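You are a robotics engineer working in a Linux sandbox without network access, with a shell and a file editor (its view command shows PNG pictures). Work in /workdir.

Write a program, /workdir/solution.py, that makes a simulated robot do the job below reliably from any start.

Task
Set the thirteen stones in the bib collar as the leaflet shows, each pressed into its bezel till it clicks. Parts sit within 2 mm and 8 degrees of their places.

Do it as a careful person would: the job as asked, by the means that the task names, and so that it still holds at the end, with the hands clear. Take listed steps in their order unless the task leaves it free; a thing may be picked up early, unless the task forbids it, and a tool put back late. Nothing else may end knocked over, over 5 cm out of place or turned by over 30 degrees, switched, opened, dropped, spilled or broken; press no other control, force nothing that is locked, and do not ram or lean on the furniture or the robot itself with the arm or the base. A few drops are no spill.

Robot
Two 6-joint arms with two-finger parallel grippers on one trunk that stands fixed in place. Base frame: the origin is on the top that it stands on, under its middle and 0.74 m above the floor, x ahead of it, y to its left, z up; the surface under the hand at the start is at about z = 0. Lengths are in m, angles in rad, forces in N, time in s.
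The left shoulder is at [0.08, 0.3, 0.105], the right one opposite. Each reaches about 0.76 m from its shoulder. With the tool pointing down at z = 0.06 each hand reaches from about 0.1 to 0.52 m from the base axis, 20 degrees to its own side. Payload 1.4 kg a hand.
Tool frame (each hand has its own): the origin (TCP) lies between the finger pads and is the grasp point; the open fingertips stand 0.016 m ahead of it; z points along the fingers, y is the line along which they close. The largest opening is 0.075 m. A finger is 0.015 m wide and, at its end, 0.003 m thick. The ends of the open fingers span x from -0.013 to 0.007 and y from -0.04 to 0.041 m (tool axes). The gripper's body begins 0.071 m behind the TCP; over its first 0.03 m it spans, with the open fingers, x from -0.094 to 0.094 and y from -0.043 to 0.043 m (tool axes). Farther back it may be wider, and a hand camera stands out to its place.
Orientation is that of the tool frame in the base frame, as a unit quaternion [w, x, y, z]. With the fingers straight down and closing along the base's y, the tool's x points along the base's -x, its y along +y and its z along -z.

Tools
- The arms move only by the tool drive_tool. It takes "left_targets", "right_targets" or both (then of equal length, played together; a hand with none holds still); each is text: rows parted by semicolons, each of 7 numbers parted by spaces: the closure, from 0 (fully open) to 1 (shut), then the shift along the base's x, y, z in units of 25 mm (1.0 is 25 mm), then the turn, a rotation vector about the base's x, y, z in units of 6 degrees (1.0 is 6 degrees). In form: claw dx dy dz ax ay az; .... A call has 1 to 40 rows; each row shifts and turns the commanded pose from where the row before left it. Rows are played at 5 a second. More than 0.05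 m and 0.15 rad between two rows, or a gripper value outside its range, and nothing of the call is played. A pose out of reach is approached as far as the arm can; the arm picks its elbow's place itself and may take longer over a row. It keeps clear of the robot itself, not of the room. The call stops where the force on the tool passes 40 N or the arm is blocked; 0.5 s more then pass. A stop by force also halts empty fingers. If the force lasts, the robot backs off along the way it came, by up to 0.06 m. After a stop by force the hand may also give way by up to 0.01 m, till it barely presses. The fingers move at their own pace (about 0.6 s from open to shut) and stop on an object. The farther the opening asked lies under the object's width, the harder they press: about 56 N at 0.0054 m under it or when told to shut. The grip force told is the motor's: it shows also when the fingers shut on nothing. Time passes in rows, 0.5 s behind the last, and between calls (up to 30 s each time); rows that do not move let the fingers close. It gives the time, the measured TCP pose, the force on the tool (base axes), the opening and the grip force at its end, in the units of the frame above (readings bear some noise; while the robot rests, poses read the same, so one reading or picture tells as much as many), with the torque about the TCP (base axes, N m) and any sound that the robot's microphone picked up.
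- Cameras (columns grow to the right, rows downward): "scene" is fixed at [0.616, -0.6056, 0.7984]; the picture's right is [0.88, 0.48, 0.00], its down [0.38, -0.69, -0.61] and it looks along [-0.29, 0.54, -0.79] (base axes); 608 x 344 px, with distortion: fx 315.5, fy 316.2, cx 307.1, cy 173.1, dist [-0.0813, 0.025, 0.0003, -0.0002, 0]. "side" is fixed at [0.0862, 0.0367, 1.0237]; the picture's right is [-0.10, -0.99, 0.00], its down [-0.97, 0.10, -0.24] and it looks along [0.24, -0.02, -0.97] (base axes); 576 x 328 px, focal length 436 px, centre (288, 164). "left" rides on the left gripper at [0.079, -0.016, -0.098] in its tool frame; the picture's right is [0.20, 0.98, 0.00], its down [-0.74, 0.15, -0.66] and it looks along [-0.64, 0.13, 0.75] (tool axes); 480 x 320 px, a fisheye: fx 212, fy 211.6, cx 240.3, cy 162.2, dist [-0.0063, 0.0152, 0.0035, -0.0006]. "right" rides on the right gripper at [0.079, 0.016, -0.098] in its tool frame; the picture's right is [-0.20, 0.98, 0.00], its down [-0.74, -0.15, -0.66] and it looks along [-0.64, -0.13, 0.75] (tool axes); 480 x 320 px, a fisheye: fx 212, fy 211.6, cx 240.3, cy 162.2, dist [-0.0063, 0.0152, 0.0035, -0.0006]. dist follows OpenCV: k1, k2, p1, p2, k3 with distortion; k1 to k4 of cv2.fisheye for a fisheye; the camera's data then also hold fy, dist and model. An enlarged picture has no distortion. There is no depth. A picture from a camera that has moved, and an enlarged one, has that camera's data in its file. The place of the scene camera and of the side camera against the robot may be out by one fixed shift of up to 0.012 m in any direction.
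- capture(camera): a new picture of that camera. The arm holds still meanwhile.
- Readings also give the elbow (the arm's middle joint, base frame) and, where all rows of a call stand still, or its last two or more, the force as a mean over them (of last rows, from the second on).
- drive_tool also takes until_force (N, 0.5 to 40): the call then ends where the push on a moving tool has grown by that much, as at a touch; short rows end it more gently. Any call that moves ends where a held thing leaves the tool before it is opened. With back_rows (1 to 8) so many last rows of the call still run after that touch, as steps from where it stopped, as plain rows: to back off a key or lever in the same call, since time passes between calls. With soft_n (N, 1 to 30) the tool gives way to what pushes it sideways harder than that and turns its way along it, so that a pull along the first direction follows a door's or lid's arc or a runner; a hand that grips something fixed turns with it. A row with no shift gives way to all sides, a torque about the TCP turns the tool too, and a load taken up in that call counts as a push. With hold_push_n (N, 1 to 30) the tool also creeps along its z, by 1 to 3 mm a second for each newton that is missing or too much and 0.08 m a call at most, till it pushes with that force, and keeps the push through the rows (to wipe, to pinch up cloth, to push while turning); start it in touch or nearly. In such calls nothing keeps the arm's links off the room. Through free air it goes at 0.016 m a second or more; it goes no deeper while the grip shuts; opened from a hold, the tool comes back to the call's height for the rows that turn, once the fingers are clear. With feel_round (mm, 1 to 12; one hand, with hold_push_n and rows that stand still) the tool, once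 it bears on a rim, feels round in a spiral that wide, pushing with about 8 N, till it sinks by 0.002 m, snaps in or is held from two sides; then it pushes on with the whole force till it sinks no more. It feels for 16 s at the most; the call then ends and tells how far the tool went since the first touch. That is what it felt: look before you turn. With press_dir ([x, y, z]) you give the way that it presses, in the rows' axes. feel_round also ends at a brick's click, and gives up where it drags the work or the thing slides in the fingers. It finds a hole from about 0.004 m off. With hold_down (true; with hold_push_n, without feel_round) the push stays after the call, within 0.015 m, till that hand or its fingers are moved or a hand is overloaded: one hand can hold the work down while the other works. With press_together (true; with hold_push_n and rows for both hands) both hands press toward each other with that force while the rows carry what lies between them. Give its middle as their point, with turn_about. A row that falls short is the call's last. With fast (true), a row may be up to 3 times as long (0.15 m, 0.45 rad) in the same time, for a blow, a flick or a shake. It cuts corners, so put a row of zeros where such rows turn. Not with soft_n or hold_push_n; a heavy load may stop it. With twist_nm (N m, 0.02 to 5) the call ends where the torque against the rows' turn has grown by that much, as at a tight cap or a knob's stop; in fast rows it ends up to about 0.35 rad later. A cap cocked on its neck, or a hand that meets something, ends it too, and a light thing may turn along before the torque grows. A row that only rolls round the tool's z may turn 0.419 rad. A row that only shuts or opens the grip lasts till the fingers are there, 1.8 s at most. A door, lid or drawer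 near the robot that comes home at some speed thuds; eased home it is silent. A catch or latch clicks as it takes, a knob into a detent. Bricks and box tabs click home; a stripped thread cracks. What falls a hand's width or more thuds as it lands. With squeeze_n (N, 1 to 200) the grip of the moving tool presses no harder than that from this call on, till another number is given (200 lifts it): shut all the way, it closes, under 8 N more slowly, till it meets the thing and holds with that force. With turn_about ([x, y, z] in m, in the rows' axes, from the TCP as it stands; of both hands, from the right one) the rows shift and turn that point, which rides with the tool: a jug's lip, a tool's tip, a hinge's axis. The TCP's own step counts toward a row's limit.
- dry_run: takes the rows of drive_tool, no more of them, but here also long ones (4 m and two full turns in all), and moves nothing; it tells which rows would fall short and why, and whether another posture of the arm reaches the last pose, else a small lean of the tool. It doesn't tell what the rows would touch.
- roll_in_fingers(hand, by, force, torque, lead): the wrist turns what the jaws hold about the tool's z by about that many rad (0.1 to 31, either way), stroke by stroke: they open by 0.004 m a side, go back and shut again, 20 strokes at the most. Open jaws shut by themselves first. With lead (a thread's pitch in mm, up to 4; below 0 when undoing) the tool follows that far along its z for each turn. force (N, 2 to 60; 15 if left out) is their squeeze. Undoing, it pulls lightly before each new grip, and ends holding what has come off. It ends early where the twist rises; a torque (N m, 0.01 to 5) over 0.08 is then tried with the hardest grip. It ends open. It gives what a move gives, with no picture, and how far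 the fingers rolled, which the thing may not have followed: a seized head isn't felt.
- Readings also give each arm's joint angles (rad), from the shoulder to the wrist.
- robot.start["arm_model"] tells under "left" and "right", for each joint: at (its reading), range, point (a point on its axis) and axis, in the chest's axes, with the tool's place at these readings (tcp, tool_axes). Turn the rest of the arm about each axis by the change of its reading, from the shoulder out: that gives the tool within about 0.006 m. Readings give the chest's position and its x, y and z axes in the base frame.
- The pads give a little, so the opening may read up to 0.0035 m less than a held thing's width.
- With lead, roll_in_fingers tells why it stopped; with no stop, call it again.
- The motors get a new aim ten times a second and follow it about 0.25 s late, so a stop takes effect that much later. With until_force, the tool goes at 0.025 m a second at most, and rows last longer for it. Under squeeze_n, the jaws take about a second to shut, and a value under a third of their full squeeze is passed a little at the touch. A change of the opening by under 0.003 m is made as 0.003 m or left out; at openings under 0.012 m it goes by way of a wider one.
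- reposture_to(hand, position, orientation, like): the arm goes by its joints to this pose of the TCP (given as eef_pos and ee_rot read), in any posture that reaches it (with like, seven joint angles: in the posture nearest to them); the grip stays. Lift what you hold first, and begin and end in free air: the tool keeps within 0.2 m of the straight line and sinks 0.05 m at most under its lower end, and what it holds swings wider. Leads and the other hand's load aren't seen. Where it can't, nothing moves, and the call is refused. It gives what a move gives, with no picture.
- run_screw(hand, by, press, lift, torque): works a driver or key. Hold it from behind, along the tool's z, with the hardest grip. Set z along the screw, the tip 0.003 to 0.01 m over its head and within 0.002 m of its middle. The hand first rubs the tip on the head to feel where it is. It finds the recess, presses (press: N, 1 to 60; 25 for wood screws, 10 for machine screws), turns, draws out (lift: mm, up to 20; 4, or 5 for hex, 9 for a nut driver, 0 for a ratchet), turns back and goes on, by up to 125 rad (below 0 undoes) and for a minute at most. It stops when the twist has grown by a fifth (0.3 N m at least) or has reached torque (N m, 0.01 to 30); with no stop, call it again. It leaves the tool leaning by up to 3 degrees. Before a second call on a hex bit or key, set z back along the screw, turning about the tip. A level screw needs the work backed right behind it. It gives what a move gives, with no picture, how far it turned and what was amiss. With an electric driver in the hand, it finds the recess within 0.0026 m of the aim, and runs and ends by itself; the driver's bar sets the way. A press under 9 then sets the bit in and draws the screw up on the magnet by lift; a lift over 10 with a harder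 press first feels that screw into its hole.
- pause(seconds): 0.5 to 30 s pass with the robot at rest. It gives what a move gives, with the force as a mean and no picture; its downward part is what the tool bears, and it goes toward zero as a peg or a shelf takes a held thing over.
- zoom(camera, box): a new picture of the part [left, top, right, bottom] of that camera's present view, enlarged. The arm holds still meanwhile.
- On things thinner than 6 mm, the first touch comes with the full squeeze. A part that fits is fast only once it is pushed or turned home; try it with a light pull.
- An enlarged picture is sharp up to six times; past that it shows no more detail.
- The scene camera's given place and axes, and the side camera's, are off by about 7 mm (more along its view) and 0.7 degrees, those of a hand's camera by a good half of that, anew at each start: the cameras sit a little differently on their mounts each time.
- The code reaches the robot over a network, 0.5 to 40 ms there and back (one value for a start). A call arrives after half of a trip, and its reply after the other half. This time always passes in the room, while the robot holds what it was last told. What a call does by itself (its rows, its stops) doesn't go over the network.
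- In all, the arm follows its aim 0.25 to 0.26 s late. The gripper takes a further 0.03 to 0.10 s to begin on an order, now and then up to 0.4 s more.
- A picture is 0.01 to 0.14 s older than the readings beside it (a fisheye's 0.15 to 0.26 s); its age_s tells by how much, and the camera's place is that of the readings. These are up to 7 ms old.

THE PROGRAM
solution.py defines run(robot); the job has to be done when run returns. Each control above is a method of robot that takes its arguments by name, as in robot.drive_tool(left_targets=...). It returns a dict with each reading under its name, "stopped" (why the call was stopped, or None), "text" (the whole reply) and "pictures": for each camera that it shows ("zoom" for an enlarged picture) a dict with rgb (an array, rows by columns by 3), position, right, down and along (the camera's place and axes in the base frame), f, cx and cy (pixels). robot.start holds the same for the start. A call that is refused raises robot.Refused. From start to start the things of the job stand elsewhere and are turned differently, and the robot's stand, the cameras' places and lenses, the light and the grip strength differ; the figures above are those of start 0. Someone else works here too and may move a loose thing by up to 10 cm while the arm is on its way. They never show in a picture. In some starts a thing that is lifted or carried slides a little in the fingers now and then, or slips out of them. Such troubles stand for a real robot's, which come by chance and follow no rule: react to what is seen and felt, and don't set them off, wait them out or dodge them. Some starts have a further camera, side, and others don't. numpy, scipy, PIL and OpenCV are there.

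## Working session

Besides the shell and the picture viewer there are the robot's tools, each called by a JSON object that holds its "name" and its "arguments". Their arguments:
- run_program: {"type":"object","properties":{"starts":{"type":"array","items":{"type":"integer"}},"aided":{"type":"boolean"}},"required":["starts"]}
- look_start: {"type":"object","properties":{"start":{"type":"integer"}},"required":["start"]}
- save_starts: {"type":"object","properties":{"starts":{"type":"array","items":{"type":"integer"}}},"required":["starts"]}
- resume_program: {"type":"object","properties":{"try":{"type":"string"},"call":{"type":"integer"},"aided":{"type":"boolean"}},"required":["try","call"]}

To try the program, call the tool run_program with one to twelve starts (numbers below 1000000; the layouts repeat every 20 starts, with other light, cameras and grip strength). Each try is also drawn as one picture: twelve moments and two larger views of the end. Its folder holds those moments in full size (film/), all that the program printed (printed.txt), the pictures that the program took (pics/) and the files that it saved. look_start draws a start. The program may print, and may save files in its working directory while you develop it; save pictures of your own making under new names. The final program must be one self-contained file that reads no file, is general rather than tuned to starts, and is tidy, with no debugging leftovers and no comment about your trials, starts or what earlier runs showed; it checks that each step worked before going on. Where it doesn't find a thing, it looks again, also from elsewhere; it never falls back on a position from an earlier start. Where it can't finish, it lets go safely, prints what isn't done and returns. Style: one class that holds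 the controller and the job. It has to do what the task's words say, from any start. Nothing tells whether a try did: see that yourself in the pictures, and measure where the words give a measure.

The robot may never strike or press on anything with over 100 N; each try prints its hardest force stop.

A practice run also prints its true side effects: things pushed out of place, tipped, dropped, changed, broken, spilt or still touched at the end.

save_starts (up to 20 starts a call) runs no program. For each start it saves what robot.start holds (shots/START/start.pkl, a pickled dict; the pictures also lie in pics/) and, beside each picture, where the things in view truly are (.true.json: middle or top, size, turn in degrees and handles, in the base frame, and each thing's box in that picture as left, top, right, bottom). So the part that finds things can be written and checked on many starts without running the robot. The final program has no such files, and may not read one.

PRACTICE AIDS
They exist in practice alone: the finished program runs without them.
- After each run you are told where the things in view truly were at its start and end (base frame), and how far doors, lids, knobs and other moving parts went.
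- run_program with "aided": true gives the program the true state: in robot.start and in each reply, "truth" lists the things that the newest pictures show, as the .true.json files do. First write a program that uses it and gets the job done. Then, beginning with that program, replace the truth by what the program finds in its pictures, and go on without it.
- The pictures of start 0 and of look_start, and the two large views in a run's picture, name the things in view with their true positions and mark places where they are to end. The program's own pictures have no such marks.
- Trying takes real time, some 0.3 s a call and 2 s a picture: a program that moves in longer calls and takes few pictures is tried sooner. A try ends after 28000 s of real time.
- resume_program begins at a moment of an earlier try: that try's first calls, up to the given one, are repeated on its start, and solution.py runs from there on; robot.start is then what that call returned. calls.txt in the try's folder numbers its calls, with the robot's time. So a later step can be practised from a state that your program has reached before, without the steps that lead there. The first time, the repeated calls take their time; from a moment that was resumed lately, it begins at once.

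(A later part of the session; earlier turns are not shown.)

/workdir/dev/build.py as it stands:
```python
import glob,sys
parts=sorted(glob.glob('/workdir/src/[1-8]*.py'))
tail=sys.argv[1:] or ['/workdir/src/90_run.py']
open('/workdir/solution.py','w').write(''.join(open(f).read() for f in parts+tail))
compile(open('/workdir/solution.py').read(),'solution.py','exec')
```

```bash
cd /workdir; cat src/50_grasp.py src/60_motion.py src/65_look.py
```

```text
# ---------------------------------------------------------------- holding a stone

HOVER = 24 * MM
RUN_UP = 12 * MM
PLAY = 5 * MM
EMPTY_WIDTH = 6 * MM
SEATING_GRIP = 4.3 * MM
SEATING_TILTS = DEG * np.array([-6, 0, 6, 12])
TILTS = DEG * np.array([-28, -24, -18, -10, 0, 10, 20, 30, 38, 44, 50])

# Directions in which the fingers may close on a stone, in degrees, and how poor a hold each gives.
CLOSINGS = {
    "round": [(angle, 0) for angle in range(0, 180, 15)],
    "oval": [(90, 0), (0, 0.5)],
    "square": [(0, 0), (90, 0), (45, 0.6), (135, 0.6)],
    "hexagon": [(angle, 0.6 * (angle % 60 > 0)) for angle in range(0, 180, 30)],
    "drop": [(90, 0), (75, 0.1), (105, 0.1), (62, 0.3), (118, 0.3), (0, 0.8)],
}


def pinches(shape, stone):
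    """The level pinches of a stone: tool yaw, flaw, width, and the middle and top of what the pads touch."""
    if abs(stone[2, 2]) > 0.97:
        angles, flaws = np.transpose(CLOSINGS[shape])
        ways = lifted(circle(angles * DEG), 0) @ rot_of(stone).T
    else:
        skews = DEG * np.array([0, -15, 15, -35, 35])
        ways, flaws = turn_about("z", skews) @ np.cross(UP, stone[:3, 2]), 0.5 + 2 * np.abs(skews)
    corners = placed(stone, BODIES[shape])
    for way, flaw in zip(unit(np.vstack([ways, -ways]) * LEVEL), np.tile(flaws, 2)):
        along = corners @ way
        sides = corners[along > along.max() - 0.3 * MM], corners[along < along.min() + 0.3 * MM]
        middle = np.mean([side.mean(0) for side in sides], axis=0)
        top = np.r_[middle[:2], np.mean([side[:, 2].max() for side in sides])]
        yield Record(yaw=np.arctan2(-way[0], way[1]), flaw=flaw, width=np.ptp(along), middle=middle, top=top)


def bite(tools, pinch):
    """How far inside the pads' edges the stone is gripped."""
    x, _, z = np.moveaxis(placed(inv(tools), np.linspace(pinch.middle, pinch.top, 5)), -1, 0)
    sideways = np.minimum(6 * MM - x, x + 5 * MM + 0.9 * (TIP_Z - z))
    return np.minimum(TIP_Z - z, 1.3 * sideways).max(-1)


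def work_left(tilts):
    """What remains to be done about a stone that is let go at these tilts."""
    return np.interp(tilts / DEG, [0, 30, 45, 58, 76, 90, 103, 112, 180], [0, 0.6, 2.5, 7, 4.6, 4, 4.5, 9, 10])


def release_tilts(hold):
    """The tool's tilts at which to set a held stone down, best first, and what each leaves to do."""
    left = work_left(tilt_of(tool_rot(0.0, TILTS) @ rot_of(hold))) + 0.3 * np.abs(TILTS)
    order = left.argsort()[:3]
    return TILTS[order], left[order]


# ---------------------------------------------------------------- the controller and the job

class Setback(Exception):
    """A step did not work out; the job goes on from a fresh look."""


class StoneSetter:
    def __init__(self, robot):
        self.robot = robot
        self.arms = [new_arm(robot.start, side) for side in ("left", "right")]
        self.collar = self.board = self.tiles = None
        self.loose = []
        self.filled = set()
        self.clicks = 0
        self.collar_lost = False
        self.note(robot.start)

    def call(self, control, **arguments):
        """Use a control of the robot, and keep count of the stones that it hears snap in and pop out."""
        reply = getattr(self.robot, control)(**arguments)
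        heard = str(reply.get("heard"))
        self.clicks += heard.count("snap") - heard.count("pop")
        return reply

    def note(self, reply):
        for arm in self.arms:
            arm.reading = nudged(read_pose(reply, arm.side), -arm.bias)
            arm.joints = joints_read(arm, arm.reading, np.array(reply[arm.side + "_joint angles"])[arm.used])
            arm.width = reply[arm.side + "_width"]

    def tool(self, arm):
        return tool_pose(arm, arm.joints)

    # ------------------------------------------------------------ what is in the way

    def floor(self, points, margin=0.0):
        """The height of table, board, collar or leaflet under the points, each taken as wider by a margin."""
        if self.board is None:
            return np.full(points.shape[:-1], 0.03)
        x, y = np.moveaxis((points - pos_of(self.board)) @ self.board[:3, :2], -1, 0)
        board = MAT_Z * ((np.abs(x) < BOARD[0] + margin) & (np.abs(y) < BOARD[1] + margin))
        leaflet = np.clip((x + margin - LEAFLET_FOOT) * LEAFLET_SLOPE, 0, LEAFLET_TOP)
        behind = leaflet * (np.abs(y) < LEAFLET_REACH) + (x > BACK_WALL)
        x, y = np.moveaxis((points - pos_of(self.collar)) @ self.collar[:3, :2], -1, 0)
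        bib = (x < margin - 0.008) & (np.abs(y) < 0.093 + margin) & (0.665 * np.abs(y) - 0.747 * x < 0.135 + margin)
        ring = np.hypot(x, y) - NECK_RADIUS
        collar = BEZEL_Z * ((bib | (ring < 4 * MM + margin)) & (ring > -4 * MM - margin))
        return np.maximum(np.maximum(board, collar), behind)

    def ground(self, points, margin, ignored=None):
        """The same with the stones."""
        heights = self.floor(points, margin)
        stones = [(s, 4 * MM) for s in self.loose if s is not ignored and s.score > SURE]
        for stone, doubt in stones + [(self.seated(b), 0) for b in BEZELS if b.number in self.filled]:
            x, y, z = pos_of(stone.pose)
            near = (points[..., 0] - x)**2 + (points[..., 1] - y)**2 < (RADII[stone.shape] + doubt + margin)**2
            heights = np.maximum(heights, near * (z + rest_height(stone.shape, stone.pose)))
        return heights

    def seated(self, b):
        return Record(shape=b.shape, pose=self.collar @ pose(pos=np.r_[b.at, SEATED_Z]))

    def clearance(self, tools, points, margin, ignored=None):
        """How far these points of the hand stay above everything at the tool poses."""
        points = placed(tools, points)
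        return (points[..., 2] - self.ground(points, margin, ignored)).min(-1)

    def headroom(self, tools):
        return self.clearance(tools, hand_corners(FULL_OPENING), 8 * MM)

    def hidden(self, arm, tools, stone):
        """Where something stands between the hand's camera and the lower part of a stone."""
        low = pos_of(stone.pose) - 2 * MM * UP
        rays = unit(pos_of(tools @ arm.mount) - low)
        points = low + rays[:, None] * np.arange(0.01, 0.1, 0.004)[:, None]
        return (points[..., 2] < self.ground(points, 0, stone)).any(-1)

    # ------------------------------------------------------------ moving

    def rows(self, arm, path, openings):
        """Rows of drive_tool along a path of joint angles, and the command after each."""
        rows, commands = [], [arm.command]
        for goal, opening in zip(nudged(chain(arm, path)[0], arm.lag[12:]), np.broadcast_to(openings, len(path))):
            step = gap(commands[-1], goal)
            count = int(max(norm(step[:3]) / 0.048, norm(step[3:]) / 0.145)) + 1
            step /= count
            for _ in range(count):
                commands.append(nudged(commands[-1], step[:3], step[3:]))
                numbers = np.r_[1 - opening / FULL_OPENING, step[:3] / 0.025, step[3:] / (6 * DEG)]
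                rows.append(" ".join("%.5f" % n for n in numbers))
        return rows, commands[1:]

    def drive(self, arm, path, openings=None):
        """Command a path of joint angles."""
        openings = arm.opening if openings is None else openings
        rows, commands = self.rows(arm, path, openings)
        arm.opening, arm.aim = np.ravel(openings)[-1], path[-1]
        for first in range(0, len(rows), 40):
            reply = self.call("drive_tool", **{arm.side + "_targets": ";".join(rows[first:first + 40])})
            self.note(reply)
            short = re.search(r"as far as the arm can: row (\d+)", reply["text"])
            if reply["stopped"] or short:
                arm.command = arm.reading if reply["stopped"] else commands[first + int(short[1]) - 1]
                arm.in_step = False
                raise Setback(reply["stopped"] or "the %s arm fell short" % arm.side)
        arm.command = commands[-1]
        if arm.held and arm.width < EMPTY_WIDTH:
            raise Setback("the %s stone slipped out" % arm.held.stone.colour)

    def take_up_command(self, arm):
        """Make the command that the robot holds a known one again, in free air."""
        goal = nudged(arm.reading, 0.01 * UP)
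        x, y, z, w = Rotation.from_matrix(rot_of(goal)).as_quat()
        self.note(self.call("reposture_to", hand=arm.side, position=pos_of(goal).tolist(), orientation=[w, x, y, z]))
        arm.command, arm.in_step = goal, True

    def line(self, arm, joints, goal, pace=12 * MM):
        """Joint angles along an eased straight line to a tool pose."""
        start = tool_pose(arm, joints)
        step = gap(start, goal)
        shares = eased(int(max(norm(step[:3]) / pace, norm(step[3:]) / 0.1)) + 2)[:, None]
        return joints_for(arm, nudged(start, shares * step[:3], shares * step[3:]), np.tile(joints, (len(shares), 1)))[0]

    def route(self, arm, start, goal):
        """Joint angles up from one posture, across above everything, and down to another."""
        ends = np.array([start, goal])
        tools = tool_pose(arm, ends)
        enough = min(0.025, self.headroom(tools).min() - 3 * MM)
        for rise in np.arange(0, 0.2, 0.025):
            lifts = np.clip(tools[:, 2, 3].min() + rise - tools[:, 2, 3], 0, None)
            tops = joints_for(arm, nudged(tools, np.outer(lifts, UP)), ends)[0] if rise else ends
            across = tool_pose(arm, np.linspace(*tops, 24))
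            short = norm(pos_of(across[0] - across[-1])) < 0.02
            if self.headroom(across).min() > (enough if short else 0.025):
                break
        corners = [start, *tops, goal] if rise else ends
        legs = []
        for a, b in zip(corners, corners[1:]):
            steps = gap(*np.split(tool_pose(arm, np.linspace(a, b, 9)[np.r_[0:8, 1:9]]), 2))
            count = max(norm(steps[:, :3], axis=1).sum() / 0.033, norm(steps[:, 3:], axis=1).sum() / 0.1)
            if count > 0.02:
                legs.append(a + np.outer(eased(int(count) + 2), b - a))
        return np.vstack(legs + [goal])

    def follow(self, arm, path, opening=None, free=True):
        """Drive a path, leading each joint by its lag so that it comes to rest where the path ends."""
        ways = [np.zeros(6)]
        for step in np.diff(np.vstack([arm.joints, path, path[-1]]), axis=0):
            ways.append(np.clip(ways[-1] + step / (0.12 * DEG), -1, 1))
        self.drive(arm, np.vstack([path, path[-1]]) + joint_lag(arm, ways[1:]), opening)
        if free and arm.in_step:
            learn_lag(arm, ways[-1])

    def rise(self, arm, height=HOVER):
        self.follow(arm, self.line(arm, arm.joints, nudged(self.tool(arm), height * UP)))

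    def lower(self, arm, goal, opening=None, free=True):
        """Come down on a pose from straight above it in one go, since a joint that has stopped starts with a jump."""
        now = self.tool(arm)
        top = max(now[2, 3], goal[2, 3] + RUN_UP)
        path = arm.joints[None]
        for corner in (now, goal):
            above = nudged(corner, (top - corner[2, 3]) * UP)
            if norm(gap(tool_pose(arm, path[-1]), above)) > 0.1 * MM:
                path = np.vstack([path, self.line(arm, path[-1], above)])
        self.follow(arm, np.vstack([path[1:], self.line(arm, path[-1], goal, 7 * MM)]), opening, free)

    def settle(self, arm, goal, tolerance):
        """Come down on a pose again and again, till the miss along the tool's axes is within the tolerance."""
        aim = goal
        for attempt in range(6):
            self.lower(arm, aim)
            miss = pos_of(goal - self.tool(arm))
            if np.all(np.abs(miss @ rot_of(goal)) < tolerance * (1 + 0.08 * attempt)):
                return
            aim = nudged(aim, 0.4 * miss.clip(-3 * MM, 3 * MM))
        raise Setback("the %s hand does not come to rest where it should" % arm.side)

    def touch_down(self, arm, expected):
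        """Lower the hand till it bears lightly on something; gives how far above the expected pose that is."""
        for depth in (6 * MM, 10 * MM, 14 * MM):
            self.lower(arm, nudged(expected, -depth * UP), free=False)
            height = self.tool(arm)[2, 3] - expected[2, 3]
            if height + depth > 3.8 * MM:
                return height + 0.1 * (height + depth)
        raise Setback("the %s hand found nothing under it" % arm.side)

    def press(self, arm, goal, opening):
        """Come down on a pose and press there, harder and harder, till a stone snaps."""
        clicks = self.clicks
        self.lower(arm, goal, opening, free=False)
        rest, per_newton = arm.aim, -chain(arm, arm.aim)[1][2] / STIFFNESS
        for forces in ((4, 8, 12, 15, 17, 17), (20, 23, 23), (26, 29, 29)):
            ramp = np.clip(rest + np.outer(forces, per_newton), arm.limits[:, 0] + DEG, arm.limits[:, 1] - DEG)
            self.drive(arm, ramp)
            if self.clicks > clicks:
                break
        self.rise(arm, RUN_UP)

    def let_go(self, arm, opening):
        """Open the fingers where they are, and rise clear."""
        arm.held = None
        self.drive(arm, np.tile(arm.aim if arm.in_step else arm.joints, (3, 1)), min(opening, FULL_OPENING))
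        self.rise(arm)

    def travel(self, arm, goal, opening=None):
        self.make_room(arm)
        self.follow(arm, self.route(arm, arm.joints, goal), opening)

    def park(self, arm):
        rest = upright_posture(arm, -12 * DEG, 0.21, 0.16)
        if norm(arm.joints - rest) > 0.15:
            self.follow(arm, self.route(arm, arm.joints, rest))

    def make_room(self, arm):
        for other in self.arms:
            if other is not arm:
                self.park(other)

    def passable(self, arm, postures):
        """Ask the robot whether the arm can go through these postures without meeting itself."""
        self.make_room(arm)
        path = np.vstack([self.route(arm, a, b) for a, b in zip([arm.joints, *postures], postures)])
        path = path[np.unique(np.linspace(0, len(path) - 1, 40).astype(int))]
        commands = chain(arm, path)[0]
        steps = gap(np.concatenate([arm.command[None], commands[:-1]]), commands) / np.repeat([0.025, 6 * DEG], 3)
        rows = ";".join(" ".join("%.4f" % n for n in (0.5, *step)) for step in steps)
        return "fall short" not in self.call("dry_run", **{arm.side + "_targets": rows})["text"]

    def cheapest(self, arm, sequences, costs):
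        """The number of the cheapest sequence of postures that the robot accepts, or None."""
        costs = np.array(costs, float)
        for _ in range(min(6, np.isfinite(costs).sum())):
            best = costs.argmin()
            if self.passable(arm, sequences[best]):
                return best
            costs += 10 * np.exp(-(norm(sequences[:, -1] - sequences[best, -1], axis=1) / 0.6)**2)
        return None

    def go_to_best(self, arm, postures, costs, opening):
        best = self.cheapest(arm, postures[:, None], costs)
        if best is not None:
            self.travel(arm, postures[best], opening)
        return best is not None

    # ------------------------------------------------------------ looking

    def picture(self, arm, target, radius):
        """An enlarged picture of a ball round the target, without the hand, posed by the calibration."""
        camera = self.tool(arm) @ camera_mount(arm)
        middle = project(posed(arm.lens, camera), target)
        half = np.clip(arm.lens.focal[0] * np.arctan(radius / norm(target - pos_of(camera))), 40, 150)
        middle = np.clip(middle, half, arm.lens.rgb.shape[1::-1] - half)
        box = np.r_[middle - half, middle + half].astype(int).tolist()
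        view = as_view(self.call("zoom", camera=arm.side, box=box)["pictures"]["zoom"])
        learn_bias(arm, view.pose)
        arm.joints = joints_read(arm, arm.reading, arm.joints)
        return posed(view, self.tool(arm) @ camera_mount(arm))

    def look(self, arm, target, radius):
        view = self.picture(arm, target, radius)
        return without(view, [placed(self.tool(arm), solid) for solid in finger_cover(arm.width)])

    def vantages(self, arm, target, spots, tilts, room):
        """Postures and tool poses that have the target at one of these spots in the tool frame."""
        outward = target - arm.points[0]
        yaw, tilt = combinations(np.arctan2(outward[1], outward[0]) + DEG * np.arange(-180, 180, 15), DEG * np.array(tilts))
        rots = tool_rot(yaw, tilt)
        tools = np.vstack([pose(rots, target - rots @ spot) for spot in np.array(spots)])
        joints, reached = joints_for(arm, tools)
        usable = reached & (self.headroom(tools) > room) & ~cramped(arm, tools, joints)
        return joints[usable], tools[usable]

    # ------------------------------------------------------------ calibrating

    def find_fingertips(self, arm):
        """Learn where the camera sits from its own open fingertips, against changing backgrounds."""
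        views = []
        for attempt in range(10):
            bearing, radius = 0.17 * (3 * attempt % 7 - 1), 0.17 + 0.03 * (attempt % 3)
            self.travel(arm, upright_posture(arm, bearing, radius, 0.16), FULL_OPENING)
            tips = placed(self.tool(arm), TIP_Z * UP[None])[0]
            views.append(posed(self.picture(arm, tips, 0.058), arm.told_mount))
            mount = fit_fingertips(views, arm.width) if len(views) >= 3 else None
            if mount is not None:
                arm.mount = mount
                return
        raise Setback("the %s camera does not see its fingertips" % arm.side)

    def find_collar(self):
        """Look for the collar with the fixed cameras, then with the hands from several places."""
        for arm in self.arms:
            self.park(arm)
        views = (as_view(self.call("capture", camera=name)["pictures"][name])
                 for name in ("scene", "side") if name in self.robot.start["pictures"])
        best = (0.0, None)
        for view in itertools.chain(views, self.overviews()):
            best = max(best, search_collar(view), key=lambda found: found[0])
            if best[0] > 0.6:
                break
        if best[0] < 0.4:
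            raise Setback("the collar is nowhere to be seen")
        self.collar = best[1]

    def overviews(self):
        for bearing, arm in itertools.product((45 * DEG, 15 * DEG, 70 * DEG), self.arms):
            self.travel(arm, upright_posture(arm, bearing, 0.22, 0.22), FULL_OPENING)
            view = as_view(self.call("capture", camera=arm.side)["pictures"][arm.side])
            yield posed(view, self.tool(arm) @ camera_mount(arm))

    def camera_over_collar(self, view, slack, rough):
        """The camera's pose in the collar's frame, or None if the bezels don't show well."""
        view = posed(view, inv(self.collar) @ view.pose)
        begun = rough_collar_fit(view, slack) if rough else view
        camera, share = fine_collar_fit(begun, view.pose, slack, self.filled)
        return camera if share > 0.55 else None

    def calibrate_arm(self, arm):
        """Sight the collar from postures as unlike each other as can be."""
        middle = placed(self.collar, BIB_MIDDLE[None])[0]
        spots = (0.04, 0, 0.085), (0.03, 0, 0.13), (0.0, 0, 0.1)
        postures, tried = self.vantages(arm, middle, spots, range(-20, 31, 10), 0.045)[0], []
        while len(arm.sightings) < 7 and len(tried) < 14 and len(postures):
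            if arm.sightings:
                costs = -norm((postures[:, None] - tried) * [2, 2, 2, 1, 1, 0.7], axis=2).min(1)
            else:
                costs = np.abs(postures[:, 5]) + 3 * tool_pose(arm, postures)[:, 2, 2]
                costs += sum(2.0 * (norm(postures - old, axis=1) < 0.5) for old in tried)
            if not self.go_to_best(arm, postures, costs, 0.0):
                break
            tried.append(arm.joints)
            camera = self.camera_over_collar(self.look(arm, middle, 0.085), np.repeat([0.03, 0.07], 3), True)
            if camera is not None:
                arm.sightings.append((arm.joints, self.collar @ camera))
                misses = calibrate(arm)
                if misses.max() > 4 and len(misses) > 3:
                    del arm.sightings[misses.argmax()]
                    calibrate(arm)
        if len(arm.sightings) < 3:
            raise Setback("the %s arm could not be calibrated on the collar" % arm.side)

    def prepare(self):
        for arm in self.arms:
            self.take_up_command(arm)
        for arm in self.arms:
            self.find_fingertips(arm)
        self.find_collar()
        self.board = self.collar @ BOARD_UNDER_COLLAR
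        for arm in self.arms:
            self.calibrate_arm(arm)
```

```bash
cd /workdir; cat src/70_find.py src/75_plan.py src/80_job.py src/90_run.py; cat dev/log.py
```

```text
    # ------------------------------------------------------------ finding the stones

    def add_stone(self, colour, place, score):
        """Enter a sighting, as a new stone or as one that is known already."""
        known = [s for s in self.loose if s.colour == colour and norm((pos_of(s.pose) - place)[:2]) < 0.02]
        stone = known[0] if known else Record(shape=SHAPES[colour], colour=colour, score=0.0, doubt=0.0)
        if score > stone.score:
            stone.pose, stone.score = pose(pos=place), score
        if not known:
            self.loose.append(stone)
        return stone

    def forget(self, stone):
        self.loose = [s for s in self.loose if s is not stone]

    def scan(self, arm, middle, radius):
        """Take stock of the loose stones round a place."""
        view = self.look(arm, middle, radius + 0.02)
        for colour, place, score in spot_stones(view, middle, radius):
            floor, ray = self.floor(place), place - pos_of(view.pose)
            place = place + ray * (floor + STONE_HEIGHT / 2 - place[2]) / ray[2]
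            under = [b for b in BEZELS if norm((pos_of(self.seated(b).pose) - place)[:2]) < 0.011]
            like_metal = colour in ("white", "yellow") and self.floor(place, 0.012) == BEZEL_Z
            if floor > BEZEL_Z or any(b.number in self.filled for b in under) or (score < 0.95 and not like_metal):
                continue
            if like_metal and (under or colour == "white"):
                score = 0.5 * score if under else min(score, SURE)
            if arm.held is None or colour != arm.held.stone.colour:
                self.add_stone(colour, place, score)

    def tiles_round(self, near):
        """Places to look at: round a place, over the board, beside it, and all again with a shift."""
        x, y = combinations([-0.37, -0.22, -0.07, 0.08, 0.2], np.arange(-3, 4) * 0.16)
        outer = (np.abs(x + 0.07) > 0.2) | (np.abs(y) > 0.4)
        for shift in itertools.cycle([0.0, 0.06, -0.05]):
            places = np.vstack([near, placed(self.board, lifted(np.c_[x, y], MAT_Z))]) + shift * LEVEL
            order = np.argsort(norm(places - near, axis=1) + np.r_[0, outer])
            yield from places[order][self.floor(places[order]) <= BEZEL_Z]

    def search(self, count, enough):
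        for place in itertools.islice(self.tiles, count):
            for arm in sorted(self.arms, key=lambda arm: strain(arm, place)):
                postures, tools = self.vantages(arm, place, [(0, 0, 0.19), (-0.06, 0, 0.17)], range(-20, 41, 10), 0.03)
                slants = tilt_of(pose(turn_about("x", np.pi)) @ tools @ arm.mount)
                costs = np.abs(slants - 0.5) + 0.3 * np.abs(postures[:, 5]) - 5 * tools[:, 2, 3].clip(0, 0.17)
                if self.go_to_best(arm, postures, costs, FULL_OPENING):
                    self.scan(arm, place, 0.1)
                    break
            if enough():
                return

    def sure_stones(self, colour):
        return [s for s in self.loose if s.colour == colour and s.score - s.doubt > SURE]

    def survey(self):
        def all_found():
            return all(len(self.sure_stones(b.colour)) >= sum(c.colour == b.colour for c in BEZELS) for b in BEZELS)
        self.tiles = self.tiles_round(placed(self.board, np.array([[-0.07, 0.32, MAT_Z]]))[0])
        next(self.tiles)
        self.search(15, all_found)

    def view_stone(self, arm, stone, slant, rays):
        """Go to see a stone at about a slant from the vertical, and not along the earlier rays."""
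        place = pos_of(stone.pose)
        postures, tools = self.vantages(arm, place, [(0, 0, 0.05), (-0.045, 0, 0.06)], range(-21, 50, 7), 0.01)
        ways = unit(pos_of(tools @ arm.mount) - place)
        costs = (np.abs(np.arccos(ways[:, 2]) - slant) + self.hidden(arm, tools, stone) + 0.1 * np.abs(postures[:, 5])
                 + 3 * norm(pos_of(tools) - place, axis=1) + 0.1 * bool(rays) * norm(postures - arm.joints, axis=1))
        for ray in rays:
            costs += 2 * (0.6 - np.arccos(np.clip(ways @ ray, -1, 1))).clip(0)
        return self.go_to_best(arm, postures, costs, FULL_OPENING)

    def close_look(self, arm, stone):
        return close_up(self.look(arm, pos_of(stone.pose), 0.028), pos_of(stone.pose), stone.colour)

    def inspect(self, stone, b):
        """Measure how a stone lies; gives the arm that saw it."""
        place = pos_of(stone.pose)
        arms = sorted(self.arms, key=lambda arm: strain(arm, place) + 0.5 * strain(arm, pos_of(self.seated(b).pose)))
        arm = next((arm for arm in arms if self.view_stone(arm, stone, 25 * DEG, [])), None)
        stone.doubt += 0.4
        if arm is None:
            raise Setback("no hand can get a view of the %s stone" % stone.colour)
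        was_sure, stone.score = stone.score > SURE, 0.0
        self.scan(arm, place, 0.06)
        if not stone.score:
            self.forget(stone)
            if was_sure:
                self.tiles = self.tiles_round(place)
            raise Setback("the %s stone is not where it was" % stone.colour)
        place, closes = pos_of(stone.pose), [self.close_look(arm, stone)]
        floors = {float(self.floor(place, margin)) for margin in (-9 * MM, 9 * MM)}
        may_lean = self.floor(place, 0.02) != self.floor(place, -0.02) or BEZEL_Z in floors
        for slant in (60 * DEG, 45 * DEG):
            if self.view_stone(arm, stone, slant, [-close.pose[:3, 2] for close in closes]):
                closes.append(self.close_look(arm, stone))
            fits = [(*fit_stone(closes, stone.shape, place, floor, may_lean), floor) for floor in floors]
            worth, found, stone.floor = max(fits, key=lambda fit: fit[0])
            if worth > 0.68 and tilt_of(found) < 3 * DEG:
                break
        if worth < 0.55:
            raise Setback("what looked like a %s stone has not its shape" % stone.colour)
        stone.pose = pose(rot_of(found), np.r_[found[:2, 3], stone.floor + rest_height(stone.shape, found)])
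        stone.score, stone.doubt = 2.0, 0.0
        self.loose = [s for s in self.loose if s is stone or norm(pos_of(s.pose - stone.pose)[:2]) > 0.013]
        return arm

    # ------------------------------------------------------------ planning

    def reach(self, arm, tools):
        """Postures above and at the tool poses, and how awkward they are; infinite if out of reach."""
        joints, reached = joints_for(arm, np.stack([nudged(tools, HOVER * UP), tools], 1))
        spare = np.minimum(joints - arm.limits[:, 0], arm.limits[:, 1] - joints).min((1, 2))
        costs = 0.06 * joints[:, 1, 5]**2 + 0.5 * (1 - spare / (14 * DEG)).clip(0)
        costs += np.interp(joints[:, 1, 2] / DEG, [20, 42, 55], [3, 1, 0])
        for posture in arm.shunned:
            costs += 2.5 * np.exp(-(norm(joints[:, 1] - posture, axis=1) / 0.3)**2)
        return joints, np.where(reached.all(1) & ~cramped(arm, tools, joints[:, 1]), costs, np.inf)

    def grasps(self, stone, seating):
        """Ways to take a stone: high on its wall to set it, or deep to move and turn it."""
        tilts, asides = combinations(SEATING_TILTS if seating else TILTS, [-2.5 * MM, 0, 2.5 * MM])
        found = []
        for pinch in pinches(stone.shape, stone.pose):
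            rots = tool_rot(pinch.yaw, tilts)
            spots = lifted(np.c_[0.5 * MM + asides, 0 * asides], TIP_Z - 3 * MM)
            tools = pose(rots, pinch.middle - (rots @ spots[..., None])[..., 0])
            hand = hand_underside(pinch.width, PLAY + MM)
            room, most = (self.clearance(tools, hand, margin, stone) for margin in (2.5 * MM, -4 * MM))
            level = (most - room < 0.5 * MM) & (stone.floor < BEZEL_Z)
            rises = (1.2 * MM - room).clip(0)
            if seating:
                rises = stone.floor + SEATING_GRIP - placed(tools, hand)[..., 2].min(-1)
            tools = nudged(tools, np.outer(rises, UP))
            bites = bite(tools, pinch) / MM
            costs = (pinch.flaw + 0.6 * (3.2 - bites).clip(0) + 30 * np.abs(asides) + 0.3 * ~level
                     + np.abs(tilts) * (4.0 if seating else 0.5) + (tilts > 35 * DEG) * 0.5)
            usable = (bites > 2.2) & level & (room + rises > MM) & (pinch.flaw < 0.4) if seating else bites > 1.3
            found += [Record(tool=tools[i], width=pinch.width, room=room[i] + rises[i], level=level[i],
                             seating=seating, cost=costs[i]) for i in np.nonzero(usable)[0]]
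        tools = np.array([grasp.tool for grasp in found]).reshape(-1, 4, 4)
        for arm in self.arms if found else []:
            postures, costs = self.reach(arm, tools)
            costs += 0.7 * self.hidden(arm, tools, stone)
            for i in np.nonzero(np.isfinite(costs))[0]:
                yield Record(**{**vars(found[i]), "cost": found[i].cost + costs[i]}, arm=arm, stone=stone,
                             postures=postures[i], hold=inv(tools[i]) @ stone.pose)

    def seatings(self, grasp, b):
        """Postures, costs and spins for bringing a held stone into its bezel."""
        spins = pose(turn_about("z", np.arange(SYMMETRY[b.shape]) * 2 * np.pi / SYMMETRY[b.shape]))
        tools = self.seated(b).pose @ spins @ inv(grasp.hold)
        postures, costs = self.reach(grasp.arm, tools)
        room = self.clearance(tools, hand_underside(grasp.width, 3 * MM), 1 * MM, grasp.stone)
        return postures, np.where(room > -1.5 * MM, costs, np.inf), spins

    def free_spots(self, stone):
        """Places on the bare mat, clear of other stones, the nearest to the collar first."""
        spots = placed(self.board, lifted(np.transpose(combinations(np.arange(-0.115, 0.12, 0.045),
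                                                                    np.arange(-0.28, 0.29, 0.035))), MAT_Z))
        spots = spots[(self.ground(spots, 0.026, stone) == MAT_Z) & (self.floor(spots, -0.028) == MAT_Z)]
        return spots[np.argsort(norm(spots - self.collar[:3] @ [-0.15, 0, 0, 1], axis=1))[:24]]

    def releases(self, grasp, b):
        """Postures, costs and tool poses for setting a held stone down nearer to being set."""
        arm, shape, seat = grasp.arm, b.shape, self.seated(b).pose
        spots, (tilts, left) = self.free_spots(grasp.stone), release_tilts(grasp.hold)
        spot, yaw, choice = combinations(np.arange(len(spots)), np.arange(12) * 30 * DEG, np.arange(len(tilts)))
        spots, rots = spots[spot], tool_rot(yaw, tilts[choice]) @ rot_of(grasp.hold)
        heights = rest_height(shape, rots)
        tools = pose(rots, spots + np.outer(heights, UP)) @ inv(grasp.hold)
        period = 2 * np.pi / SYMMETRY[shape]
        askew = np.abs((yaw_of(rots) - yaw_of(seat) + period / 2) % period - period / 2)
        onward = np.min([strain(other, spots) + strain(other, pos_of(seat)) for other in self.arms], axis=0)
        lying = tilt_of(rots) > 50 * DEG
        postures, costs = self.reach(arm, tools)
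        costs += 1.3 + left[choice] + 500 * (heights - 6 * MM) + np.where(lying, 3 * strain(arm, spots), onward + askew / 2)
        best = np.argsort(costs)[:60]
        postures, costs, tools = postures[best], costs[best], tools[best]
        drops = -self.clearance(tools, hand_underside(grasp.width, PLAY), 4 * MM, grasp.stone).clip(None, 0)
        return postures, np.where(drops < 4.5 * MM, costs + 300 * drops, np.inf), nudged(tools, np.outer(drops, UP))

    def best_grasp(self, stone, b, arm):
        """The grasp with which the least work remains, by the given arm if the other does no better."""
        options = list(self.grasps(stone, True)) if tilt_of(stone.pose) < 3 * DEG else []
        best = (np.inf, None)
        for seating in (True, False):
            for grasp in options:
                grasp.cost += 0.25 * (grasp.arm is not arm)
                grasp.least = grasp.cost + (0 if seating else 1.3 + release_tilts(grasp.hold)[1][0])
            for grasp in sorted(options, key=lambda grasp: grasp.least)[:200 if seating else 25]:
                if grasp.least < best[0] - 0.1:
                    costs = (self.seatings if seating else self.releases)(grasp, b)[1]
                    best = min(best, (grasp.cost + costs.min(initial=np.inf), grasp), key=lambda option: option[0])
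            options = list(self.grasps(stone, False)) if seating and best[0] > 1.5 else []
        if best[1] is None:
            unclear = [s for s in self.loose if SURE < s.score < 1.5 and norm(pos_of(s.pose - stone.pose)) < 0.08]
            for neighbour in unclear:
                neighbour.score = SURE
            if unclear:
                return self.best_grasp(stone, b, arm)
            stone.doubt += 0.4
            raise Setback("no hand can take the %s stone" % stone.colour)
        return best[1]

    # ------------------------------------------------------------ handling a stone

    def track(self, arm, stone, height_slack, reach):
        """Bring a lying stone's pose up to date from where the hand is now."""
        lean = 0.002 if abs(stone.pose[2, 2]) > 0.999 else 0.03
        slack = np.diag([4 * MM, 4 * MM, height_slack, lean, lean, 0.06])
        found, support = track_stone(self.close_look(arm, stone), stone.shape, stone.pose, slack, reach)
        if support < 0.45:
            raise Setback("the %s stone is not where it was" % stone.colour)
        stone.pose = found

    def pick(self, grasp):
        arm, stone, opening = grasp.arm, grasp.stone, grasp.width + 2 * PLAY
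        height = stone.pose[2, 3]
        self.travel(arm, grasp.postures[0], opening)
        self.track(arm, stone, 1.5 * MM, 12 * MM)
        arm.shunned.append(grasp.postures[1])
        if grasp.level:
            stone.pose[2, 3] = height
            raised = self.touch_down(arm, nudged(stone.pose @ inv(grasp.hold), -grasp.room * UP))
            if raised > 6 * MM:
                raise Setback("the %s fingers came down on something" % arm.side)
            stone.pose[2, 3] += raised
        else:
            self.lower(arm, nudged(stone.pose @ inv(grasp.hold), 5 * MM * UP))
        self.track(arm, stone, 0.15 * MM if grasp.level else 1.5 * MM, 6 * MM)
        self.settle(arm, stone.pose @ inv(grasp.hold), MM * np.array([1.5, 2.2, 1.1]))
        offset = pos_of(inv(self.tool(arm)) @ stone.pose - grasp.hold)
        self.drive(arm, np.tile(arm.aim, (5, 1)), np.linspace(opening, 0, 6)[1:])
        if not -4.5 * MM < arm.width - grasp.width < 2 * MM:
            raise Setback("the %s fingers did not get the %s stone" % (arm.side, stone.colour))
        arm.shunned.pop()
        grasp.hold, arm.held = nudged(grasp.hold, offset * [1, 0, 1]), grasp
        self.forget(stone)
        self.rise(arm)

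    def fetch(self, b):
        """Find a stone for a bezel and take it; gives the arm that holds it."""
        if not self.sure_stones(b.colour):
            self.search(5, lambda: self.sure_stones(b.colour))
        stones = self.sure_stones(b.colour) or [s for s in self.loose if s.colour == b.colour and s.score - s.doubt > 0.3]
        if not stones:
            raise Setback("no %s stone is in sight" % b.colour)
        stone = max(stones, key=lambda s: min(s.score, 1.55) - s.doubt + 0.05 * pos_of(inv(self.collar) @ s.pose)[1])
        arm = self.inspect(stone, b)
        for _ in range(8):
            grasp = self.best_grasp(stone, b, arm)
            if self.passable(grasp.arm, grasp.postures):
                self.pick(grasp)
                return grasp.arm
            grasp.arm.shunned.append(grasp.postures[1])
        raise Setback("the robot is in its own way at the %s stone" % b.colour)

    def check_hold(self, arm):
        """See how the stone sits in the fingers now."""
        grasp, tool = arm.held, self.tool(arm)
        stone = grasp.stone
        stone.pose = tool @ grasp.hold
        spin = 0.1 if stone.shape in ("oval", "drop") else 0.005
        slack = np.kron(np.eye(2), rot_of(tool)) @ np.diag([2 * MM, 0.15 * MM, 0.5 * MM, 0.005, 0.01, spin])
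        found, support = track_stone(self.close_look(arm, stone), stone.shape, stone.pose, slack, 3 * MM)
        if support > 0.4:
            grasp.hold = inv(self.tool(arm)) @ found

    def sight_collar(self, arm):
        """Where the collar lies as this arm has it now."""
        target = 0.5 * (placed(self.collar, BIB_MIDDLE[None])[0] + pos_of(self.tool(arm)) * LEVEL + BEZEL_Z * UP)
        view = self.look(arm, target, 0.075)
        if arm.held:
            view = without(view, [placed(self.tool(arm) @ arm.held.hold, 1.15 * BODIES[arm.held.stone.shape])])
        for rough, slack in ((False, (4 * MM, 0.02)), (True, (0.03, 0.07))):
            camera = self.camera_over_collar(view, np.repeat(slack, 3), rough)
            if camera is not None:
                seen = view.pose @ inv(camera)
                flat = turn_about("z", yaw_of(seen))
                self.collar = pose(flat, (placed(seen, BIB_MIDDLE[None])[0] - flat @ BIB_MIDDLE) * LEVEL)
                return seen
        self.collar_lost = True
        raise Setback("the bezels do not show as expected")

    def insert(self, arm, b, spin):
        """Lower the held stone lightly into its bezel by sight; gives where the bezel lies."""
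        in_collar, correction = pose(pos=np.r_[b.at, UNCLICKED_Z]) @ spin, np.zeros(3)
        self.check_hold(arm)
        goal = self.sight_collar(arm) @ in_collar @ inv(arm.held.hold)
        if norm(pos_of(goal - self.tool(arm))[:2]) > 8 * MM:
            self.lower(arm, nudged(goal, HOVER * UP))
            goal = self.sight_collar(arm) @ in_collar @ inv(arm.held.hold)
        for dodge in MM * np.array([0, 0, 1.5, -1.5, 0]):
            self.lower(arm, nudged(goal, correction + dodge * goal[:3, 0] * LEVEL - 3 * MM * UP), free=False)
            seen = self.sight_collar(arm)
            miss = pos_of(seen @ in_collar @ inv(arm.held.hold) - self.tool(arm))
            if -miss[2] + 0.4 * norm(miss[:2]) < 2.2 * MM:
                break
            correction += 0.4 * (miss + dodge * goal[:3, 0]) * LEVEL
            self.check_hold(arm)
            goal = seen @ in_collar @ inv(arm.held.hold)
        return seen

    def press_home(self, arm, b, collar):
        """Press on the stone in a bezel with the fingertips, a little apart so that they straddle its top."""
        top = placed(collar, np.r_[b.at, UNCLICKED_Z + STONE_HEIGHT / 2][None])[0]
        rot = rot_of(self.tool(arm))
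        self.press(arm, pose(rot, top - rot @ [0.5 * MM, 0, TIP_Z]), 4.5 * MM)

    def seat(self, arm, b, spin):
        collar = self.insert(arm, b, spin)
        self.add_stone(b.colour, pos_of(self.seated(b).pose), 2.0)
        self.let_go(arm, arm.held.width + 5 * MM)
        for attempt in range(2):
            if not self.clicked(b):
                self.press_home(arm, b, self.sight_collar(arm) if attempt else collar)

    def clicked(self, b):
        """Whether one stone more has snapped than are entered as set; if so it is this bezel's."""
        if self.clicks > len(self.filled):
            self.filled.add(b.number)
            self.loose = [s for s in self.loose if norm(pos_of(s.pose - self.seated(b).pose)[:2]) > 0.012]
        return b.number in self.filled

    def put_down(self, arm, goal):
        grasp = arm.held
        self.scan(arm, pos_of(goal @ grasp.hold), 0.04)
        if self.ground(pos_of(goal @ grasp.hold), 0.012) > MAT_Z:
            raise Setback("another stone lies on the chosen spot")
        if self.touch_down(arm, goal) > 6 * MM:
            arm.shunned.append(arm.joints)
            raise Setback("something lies on the chosen spot")
        self.add_stone(grasp.stone.colour, pos_of(self.tool(arm) @ grasp.hold), 2.0)
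        self.let_go(arm, grasp.width + 2 * PLAY)

    def deliver(self, arm, b):
        """Set the held stone if this grip allows it, or else put it down in a better way."""
        for seating in ((True, False) if arm.held.seating else (False,)):
            postures, costs, ends = (self.seatings if seating else self.releases)(arm.held, b)
            best = self.cheapest(arm, postures, costs)
            if best is not None:
                self.travel(arm, postures[best, 0])
                return self.seat(arm, b, ends[best]) if seating else self.put_down(arm, ends[best])
        self.put_down(arm, nudged(self.tool(arm), -HOVER * UP))

    # ------------------------------------------------------------ the job

    def recover(self):
        """After a setback: account for a stone that fell, and get the hands up and under control."""
        for arm in self.arms:
            if arm.held and arm.width < EMPTY_WIDTH:
                under = pos_of(self.tool(arm) @ arm.held.hold) * LEVEL + (MAT_Z + STONE_HEIGHT / 2) * UP
                self.add_stone(arm.held.stone.colour, under, 1.6)
                arm.held = None
            if not arm.in_step or self.headroom(self.tool(arm)) < 10 * MM:
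                if arm.held or arm.width < EMPTY_WIDTH:
                    self.rise(arm)
                else:
                    self.let_go(arm, arm.width + 6 * MM * (arm.opening == 0))
            if not arm.in_step:
                self.take_up_command(arm)
        if self.collar_lost:
            self.collar_lost = False
            self.find_collar()

    def fill(self, b):
        for arm in self.arms:
            arm.shunned = []
        for _ in range(30):
            try:
                self.recover()
                self.deliver(next((arm for arm in self.arms if arm.held), None) or self.fetch(b), b)
            except (Setback, self.robot.Refused) as setback:
                print("trying again:", setback)
            if self.clicked(b):
                return

    def run(self):
        try:
            self.prepare()
            self.survey()
            for step in LEAFLET_STEPS:
                for b in sorted(step, key=lambda b: -b.at[1]):
                    self.fill(b)
                if any(b.number not in self.filled for b in step):
                    break
        except (Setback, self.robot.Refused) as setback:
            print("giving up:", setback)
        self.recover()
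        for arm in self.arms:
            self.park(arm)
        missing = ["%s %s" % (b.colour, b.shape) for b in BEZELS if b.number not in self.filled]
        print("not set: " + ", ".join(missing) if missing else "all thirteen stones clicked home")


def run(robot):
    StoneSetter(robot).run()


import pickle, time, sys, traceback, builtins
np.set_printoptions(precision=1, suppress=True, linewidth=200)
def true_collar(T):
    t = [t for t in T if t['name'] == 'bib collar'][0]; A = turn_about('z', (t['yaw'] + 90) * DEG)
    return pose(A, np.array(t['centre']) * [1, 1, 0] + A @ [.0486, 0, 0])
NOW = [0, 0]; COUNT = []
def ev(*a):
    with open('events.txt', 'a') as f: builtins.print('%d %.0f' % tuple(NOW), *a, file=f)
def print(*a, **k):
    ev('PRINT', *a); COUNT.append(1); len(COUNT) < 4 and builtins.print('%d' % NOW[0], *[str(x)[:60] for x in a])
class Spy:
    def __init__(s, robot): s.r = robot; s.start = robot.start; s.Refused = robot.Refused; s.last = robot.start; s.n = {}
    def __getattr__(s, k):
        f = getattr(s.r, k)
        def g(**kw):
            s.last = f(**kw); s.n[k] = s.n.get(k, 0) + 1; NOW[1] = s.last.get('clock', NOW[1]); NOW[0] += 1
            if s.last.get('heard'): ev('heard', k, s.last['heard'], s.last.get('left_force'), s.last.get('right_force'))
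            if s.last.get('stopped') or ' short' in s.last['text']:
                ev('   !', k, s.last.get('stopped'), [str(v)[-200:][:160] if k != 'dry_run' else str(v).split(': ')[1][:45] for kk, v in s.last.items() if 'short' in kk or 'reach' in kk])
            return s.last
        return g
U = np.array([1e3] * 3 + [57.3] * 3)
class Logged(StoneSetter):
    def __init__(s, robot): s.tag = ''; s.truth = None; super().__init__(Spy(robot))
    def picture(s, arm, target, radius):
        v = super().picture(arm, target, radius); s.truth = s.robot.last.get('truth')
        f = sys._getframe(1); names = []
        while f and len(names) < 8: names.append(f.f_code.co_name); f = f.f_back
        e = dict(h=arm.side, tag=s.tag, by=names, view=Record(**{**vars(v), 'rgb': cv2.imencode('.jpg', v.rgb.astype(np.uint8)[..., ::-1], [1, 97, cv2.IMWRITE_JPEG_SAMPLING_FACTOR, cv2.IMWRITE_JPEG_SAMPLING_FACTOR_444])[1]}), tool=s.tool(arm), joints=arm.joints, width=arm.width,
                 truth=s.truth, target=target, collar=s.collar, board=s.board, filled=set(s.filled), clock=NOW[1], call=NOW[0], stone=getattr(s, 'cur', None),
                 hold=arm.held and arm.held.hold, held=arm.held and arm.held.stone.colour)
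        with open('log.pkl', 'ab') as fh: pickle.dump(e, fh)
        return v
    def save(s):
        with open('state.pkl', 'ab') as fh: pickle.dump((NOW[0], {k: v for k, v in vars(s).items() if k not in ('robot', 'tiles')}), fh)
    def near(s, colour, P):
        S = [t for t in s.truth or [] if t['name'].startswith(colour + ' ') and 'stone' in t['name']]
        return min(S, key=lambda t: norm(np.array(t['centre']) - P)) if S else None
    def rel(s, colour, T):
        t = s.near(colour, pos_of(T))
        if not t: return ''
        sh = SHAPES[colour]; per = 360 / SYMMETRY[sh]; mid = placed(T, np.array([[.00355 * (sh == 'drop'), 0, 0]]))[0]
        return 'err %s yaw %.0f truetilt %s' % ((mid - t['centre']) * 1e3, 0 if sh == 'round' else (np.degrees(yaw_of(T)) - t['yaw'] - 90 + per / 2) % per - per / 2, t['tilt'])
    def close_look(s, arm, stone):
        s.cur = Record(colour=stone.colour, shape=stone.shape, pose=stone.pose.copy()); return super().close_look(arm, stone)
    def fill(s, b):
        s.b = b; s.tag = '%d %s' % (b.number, b.colour); ev('=====', s.tag); s.save(); super().fill(b)
    def survey(s):
        ev('calibrated', [(len(a.sightings), round(calibrate(a).max(), 1)) for a in s.arms]); super().survey(); ev('survey', [(x.colour[:2], round(float(x.score), 1)) for x in s.loose if x.score > 1.1], len(s.loose))
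    def inspect(s, stone, b):
        LAST.clear()
        try: arm = super().inspect(stone, b)
        finally: ev(' inspect', pos_of(stone.pose) * 1e3, 'tilt %.0f' % np.degrees(tilt_of(stone.pose)), 'worth', LAST, s.rel(stone.colour, stone.pose))
        return arm
    def pick(s, g):
        ev(' pick', g.arm.side, 'seating' if g.seating else 'deep', 'tilt %.0f' % np.degrees(np.arcsin(-g.tool[2, 0])), 'w %.1f' % (g.width * 1e3), 'level', g.level, 'cost %.2f' % g.cost, np.degrees(g.postures[1]).round()); LAST.clear(); h = g.hold.copy()
        try: super().pick(g)
        finally: ev('  picked', 'w %.1f' % (g.arm.width * 1e3), 'sup', LAST, 'off', pos_of(g.hold - h) * 1e3)
    def settle(s, arm, goal, *a):
        n = NOW[0]
        try: super().settle(arm, goal, *a)
        finally: ev('   settle', NOW[0] - n, gap(s.tool(arm), goal) * U)
    def follow(s, arm, path, opening=None, free=True):
        q = arm.joints.copy(); super().follow(arm, path, opening, free)
        with open('moves.pkl', 'ab') as fh: pickle.dump(dict(h=arm.side, by=sys._getframe(1).f_code.co_name, by2=sys._getframe(2).f_code.co_name, q0=q, path=path, q=arm.joints, aim=arm.aim, free=free, obs=gap(arm.reading, arm.command), J=chain(arm, arm.joints)[1], lag=arm.lag, call=NOW[0]), fh)
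    def touch_down(s, arm, expected):
        n = NOW[0]; r = super().touch_down(arm, expected); ev('   touch', NOW[0] - n, '%.1f' % (r * 1e3), gap(expected, s.tool(arm)) * U, s.robot.last[arm.side + '_force']); return r
    def check_hold(s, arm):
        h = arm.held.hold; LAST.clear(); super().check_hold(arm); ev('  hold', gap(h, arm.held.hold) * U, LAST, 'w %.1f' % (arm.width * 1e3))
    def sight_collar(s, arm):
        LAST.clear(); old = s.collar
        try: C = super().sight_collar(arm)
        except Setback: ev('  collar failed', LAST); raise
        x = ''
        if arm.held and s.truth and any(t['name'] == 'bib collar' for t in s.truth): x = s.rel(arm.held.stone.colour, true_collar(s.truth) @ inv(C) @ s.tool(arm) @ arm.held.hold)
        if arm.held and getattr(s, 'b', None) is not None: x = 'miss %s ' % (1e3 * (pos_of(inv(C) @ s.tool(arm) @ arm.held.hold) - np.r_[s.b.at, UNCLICKED_Z])) + x
        ev('  collar', LAST, gap(old @ pose(pos=BIB_MIDDLE), C @ pose(pos=BIB_MIDDLE)) * U, x); return C
    def press(s, arm, goal, o):
        n = NOW[0]; c = s.clicks
        try: super().press(arm, goal, o)
        finally: ev('  press', s.clicks > c, NOW[0] - n)
    def rise(s, arm, *a):
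        if sys._getframe(1).f_code.co_name == 'press': ev('   pressed at', (pos_of(inv(s.collar) @ s.tool(arm) @ pose(pos=[.0005, 0, TIP_Z])) - np.r_[s.b.at, .027]) * 1e3, s.robot.last[arm.side + '_force'])
        super().rise(arm, *a)
    def put_down(s, arm, goal):
        ev(' put', arm.side, pos_of(goal) * 1e3, 'tool %.0f stone %.0f' % (np.degrees(np.arcsin(-goal[2, 0])), np.degrees(tilt_of(goal @ arm.held.hold)))); super().put_down(arm, goal)
LAST = []
def spy(name, k):
    f = globals()[name]
    def g(*a, **kw):
        r = f(*a, **kw); LAST.append(round(float(r[k]), 2)); return r
    globals()[name] = g
spy('fit_stone', 0); spy('track_stone', 1); spy('fine_collar_fit', 1)
def run(robot):
    j = Logged(robot); t0 = time.time()
    try: j.run()
    except Exception: traceback.print_exc(file=sys.stdout); ev(traceback.format_exc())
    builtins.print('set', len(j.filled), 'clock %.0f real %.0f' % (NOW[1], time.time() - t0), 'prints', len(COUNT))
```

```bash
cd /workdir; python3 dev/build.py dev/log.py; wc -l solution.py; df -h . | tail -1; du -sh runs
```

```text
1760 solution.py
/dev/vda        252G  3.8G   78G   5% /
1.9G	runs
```

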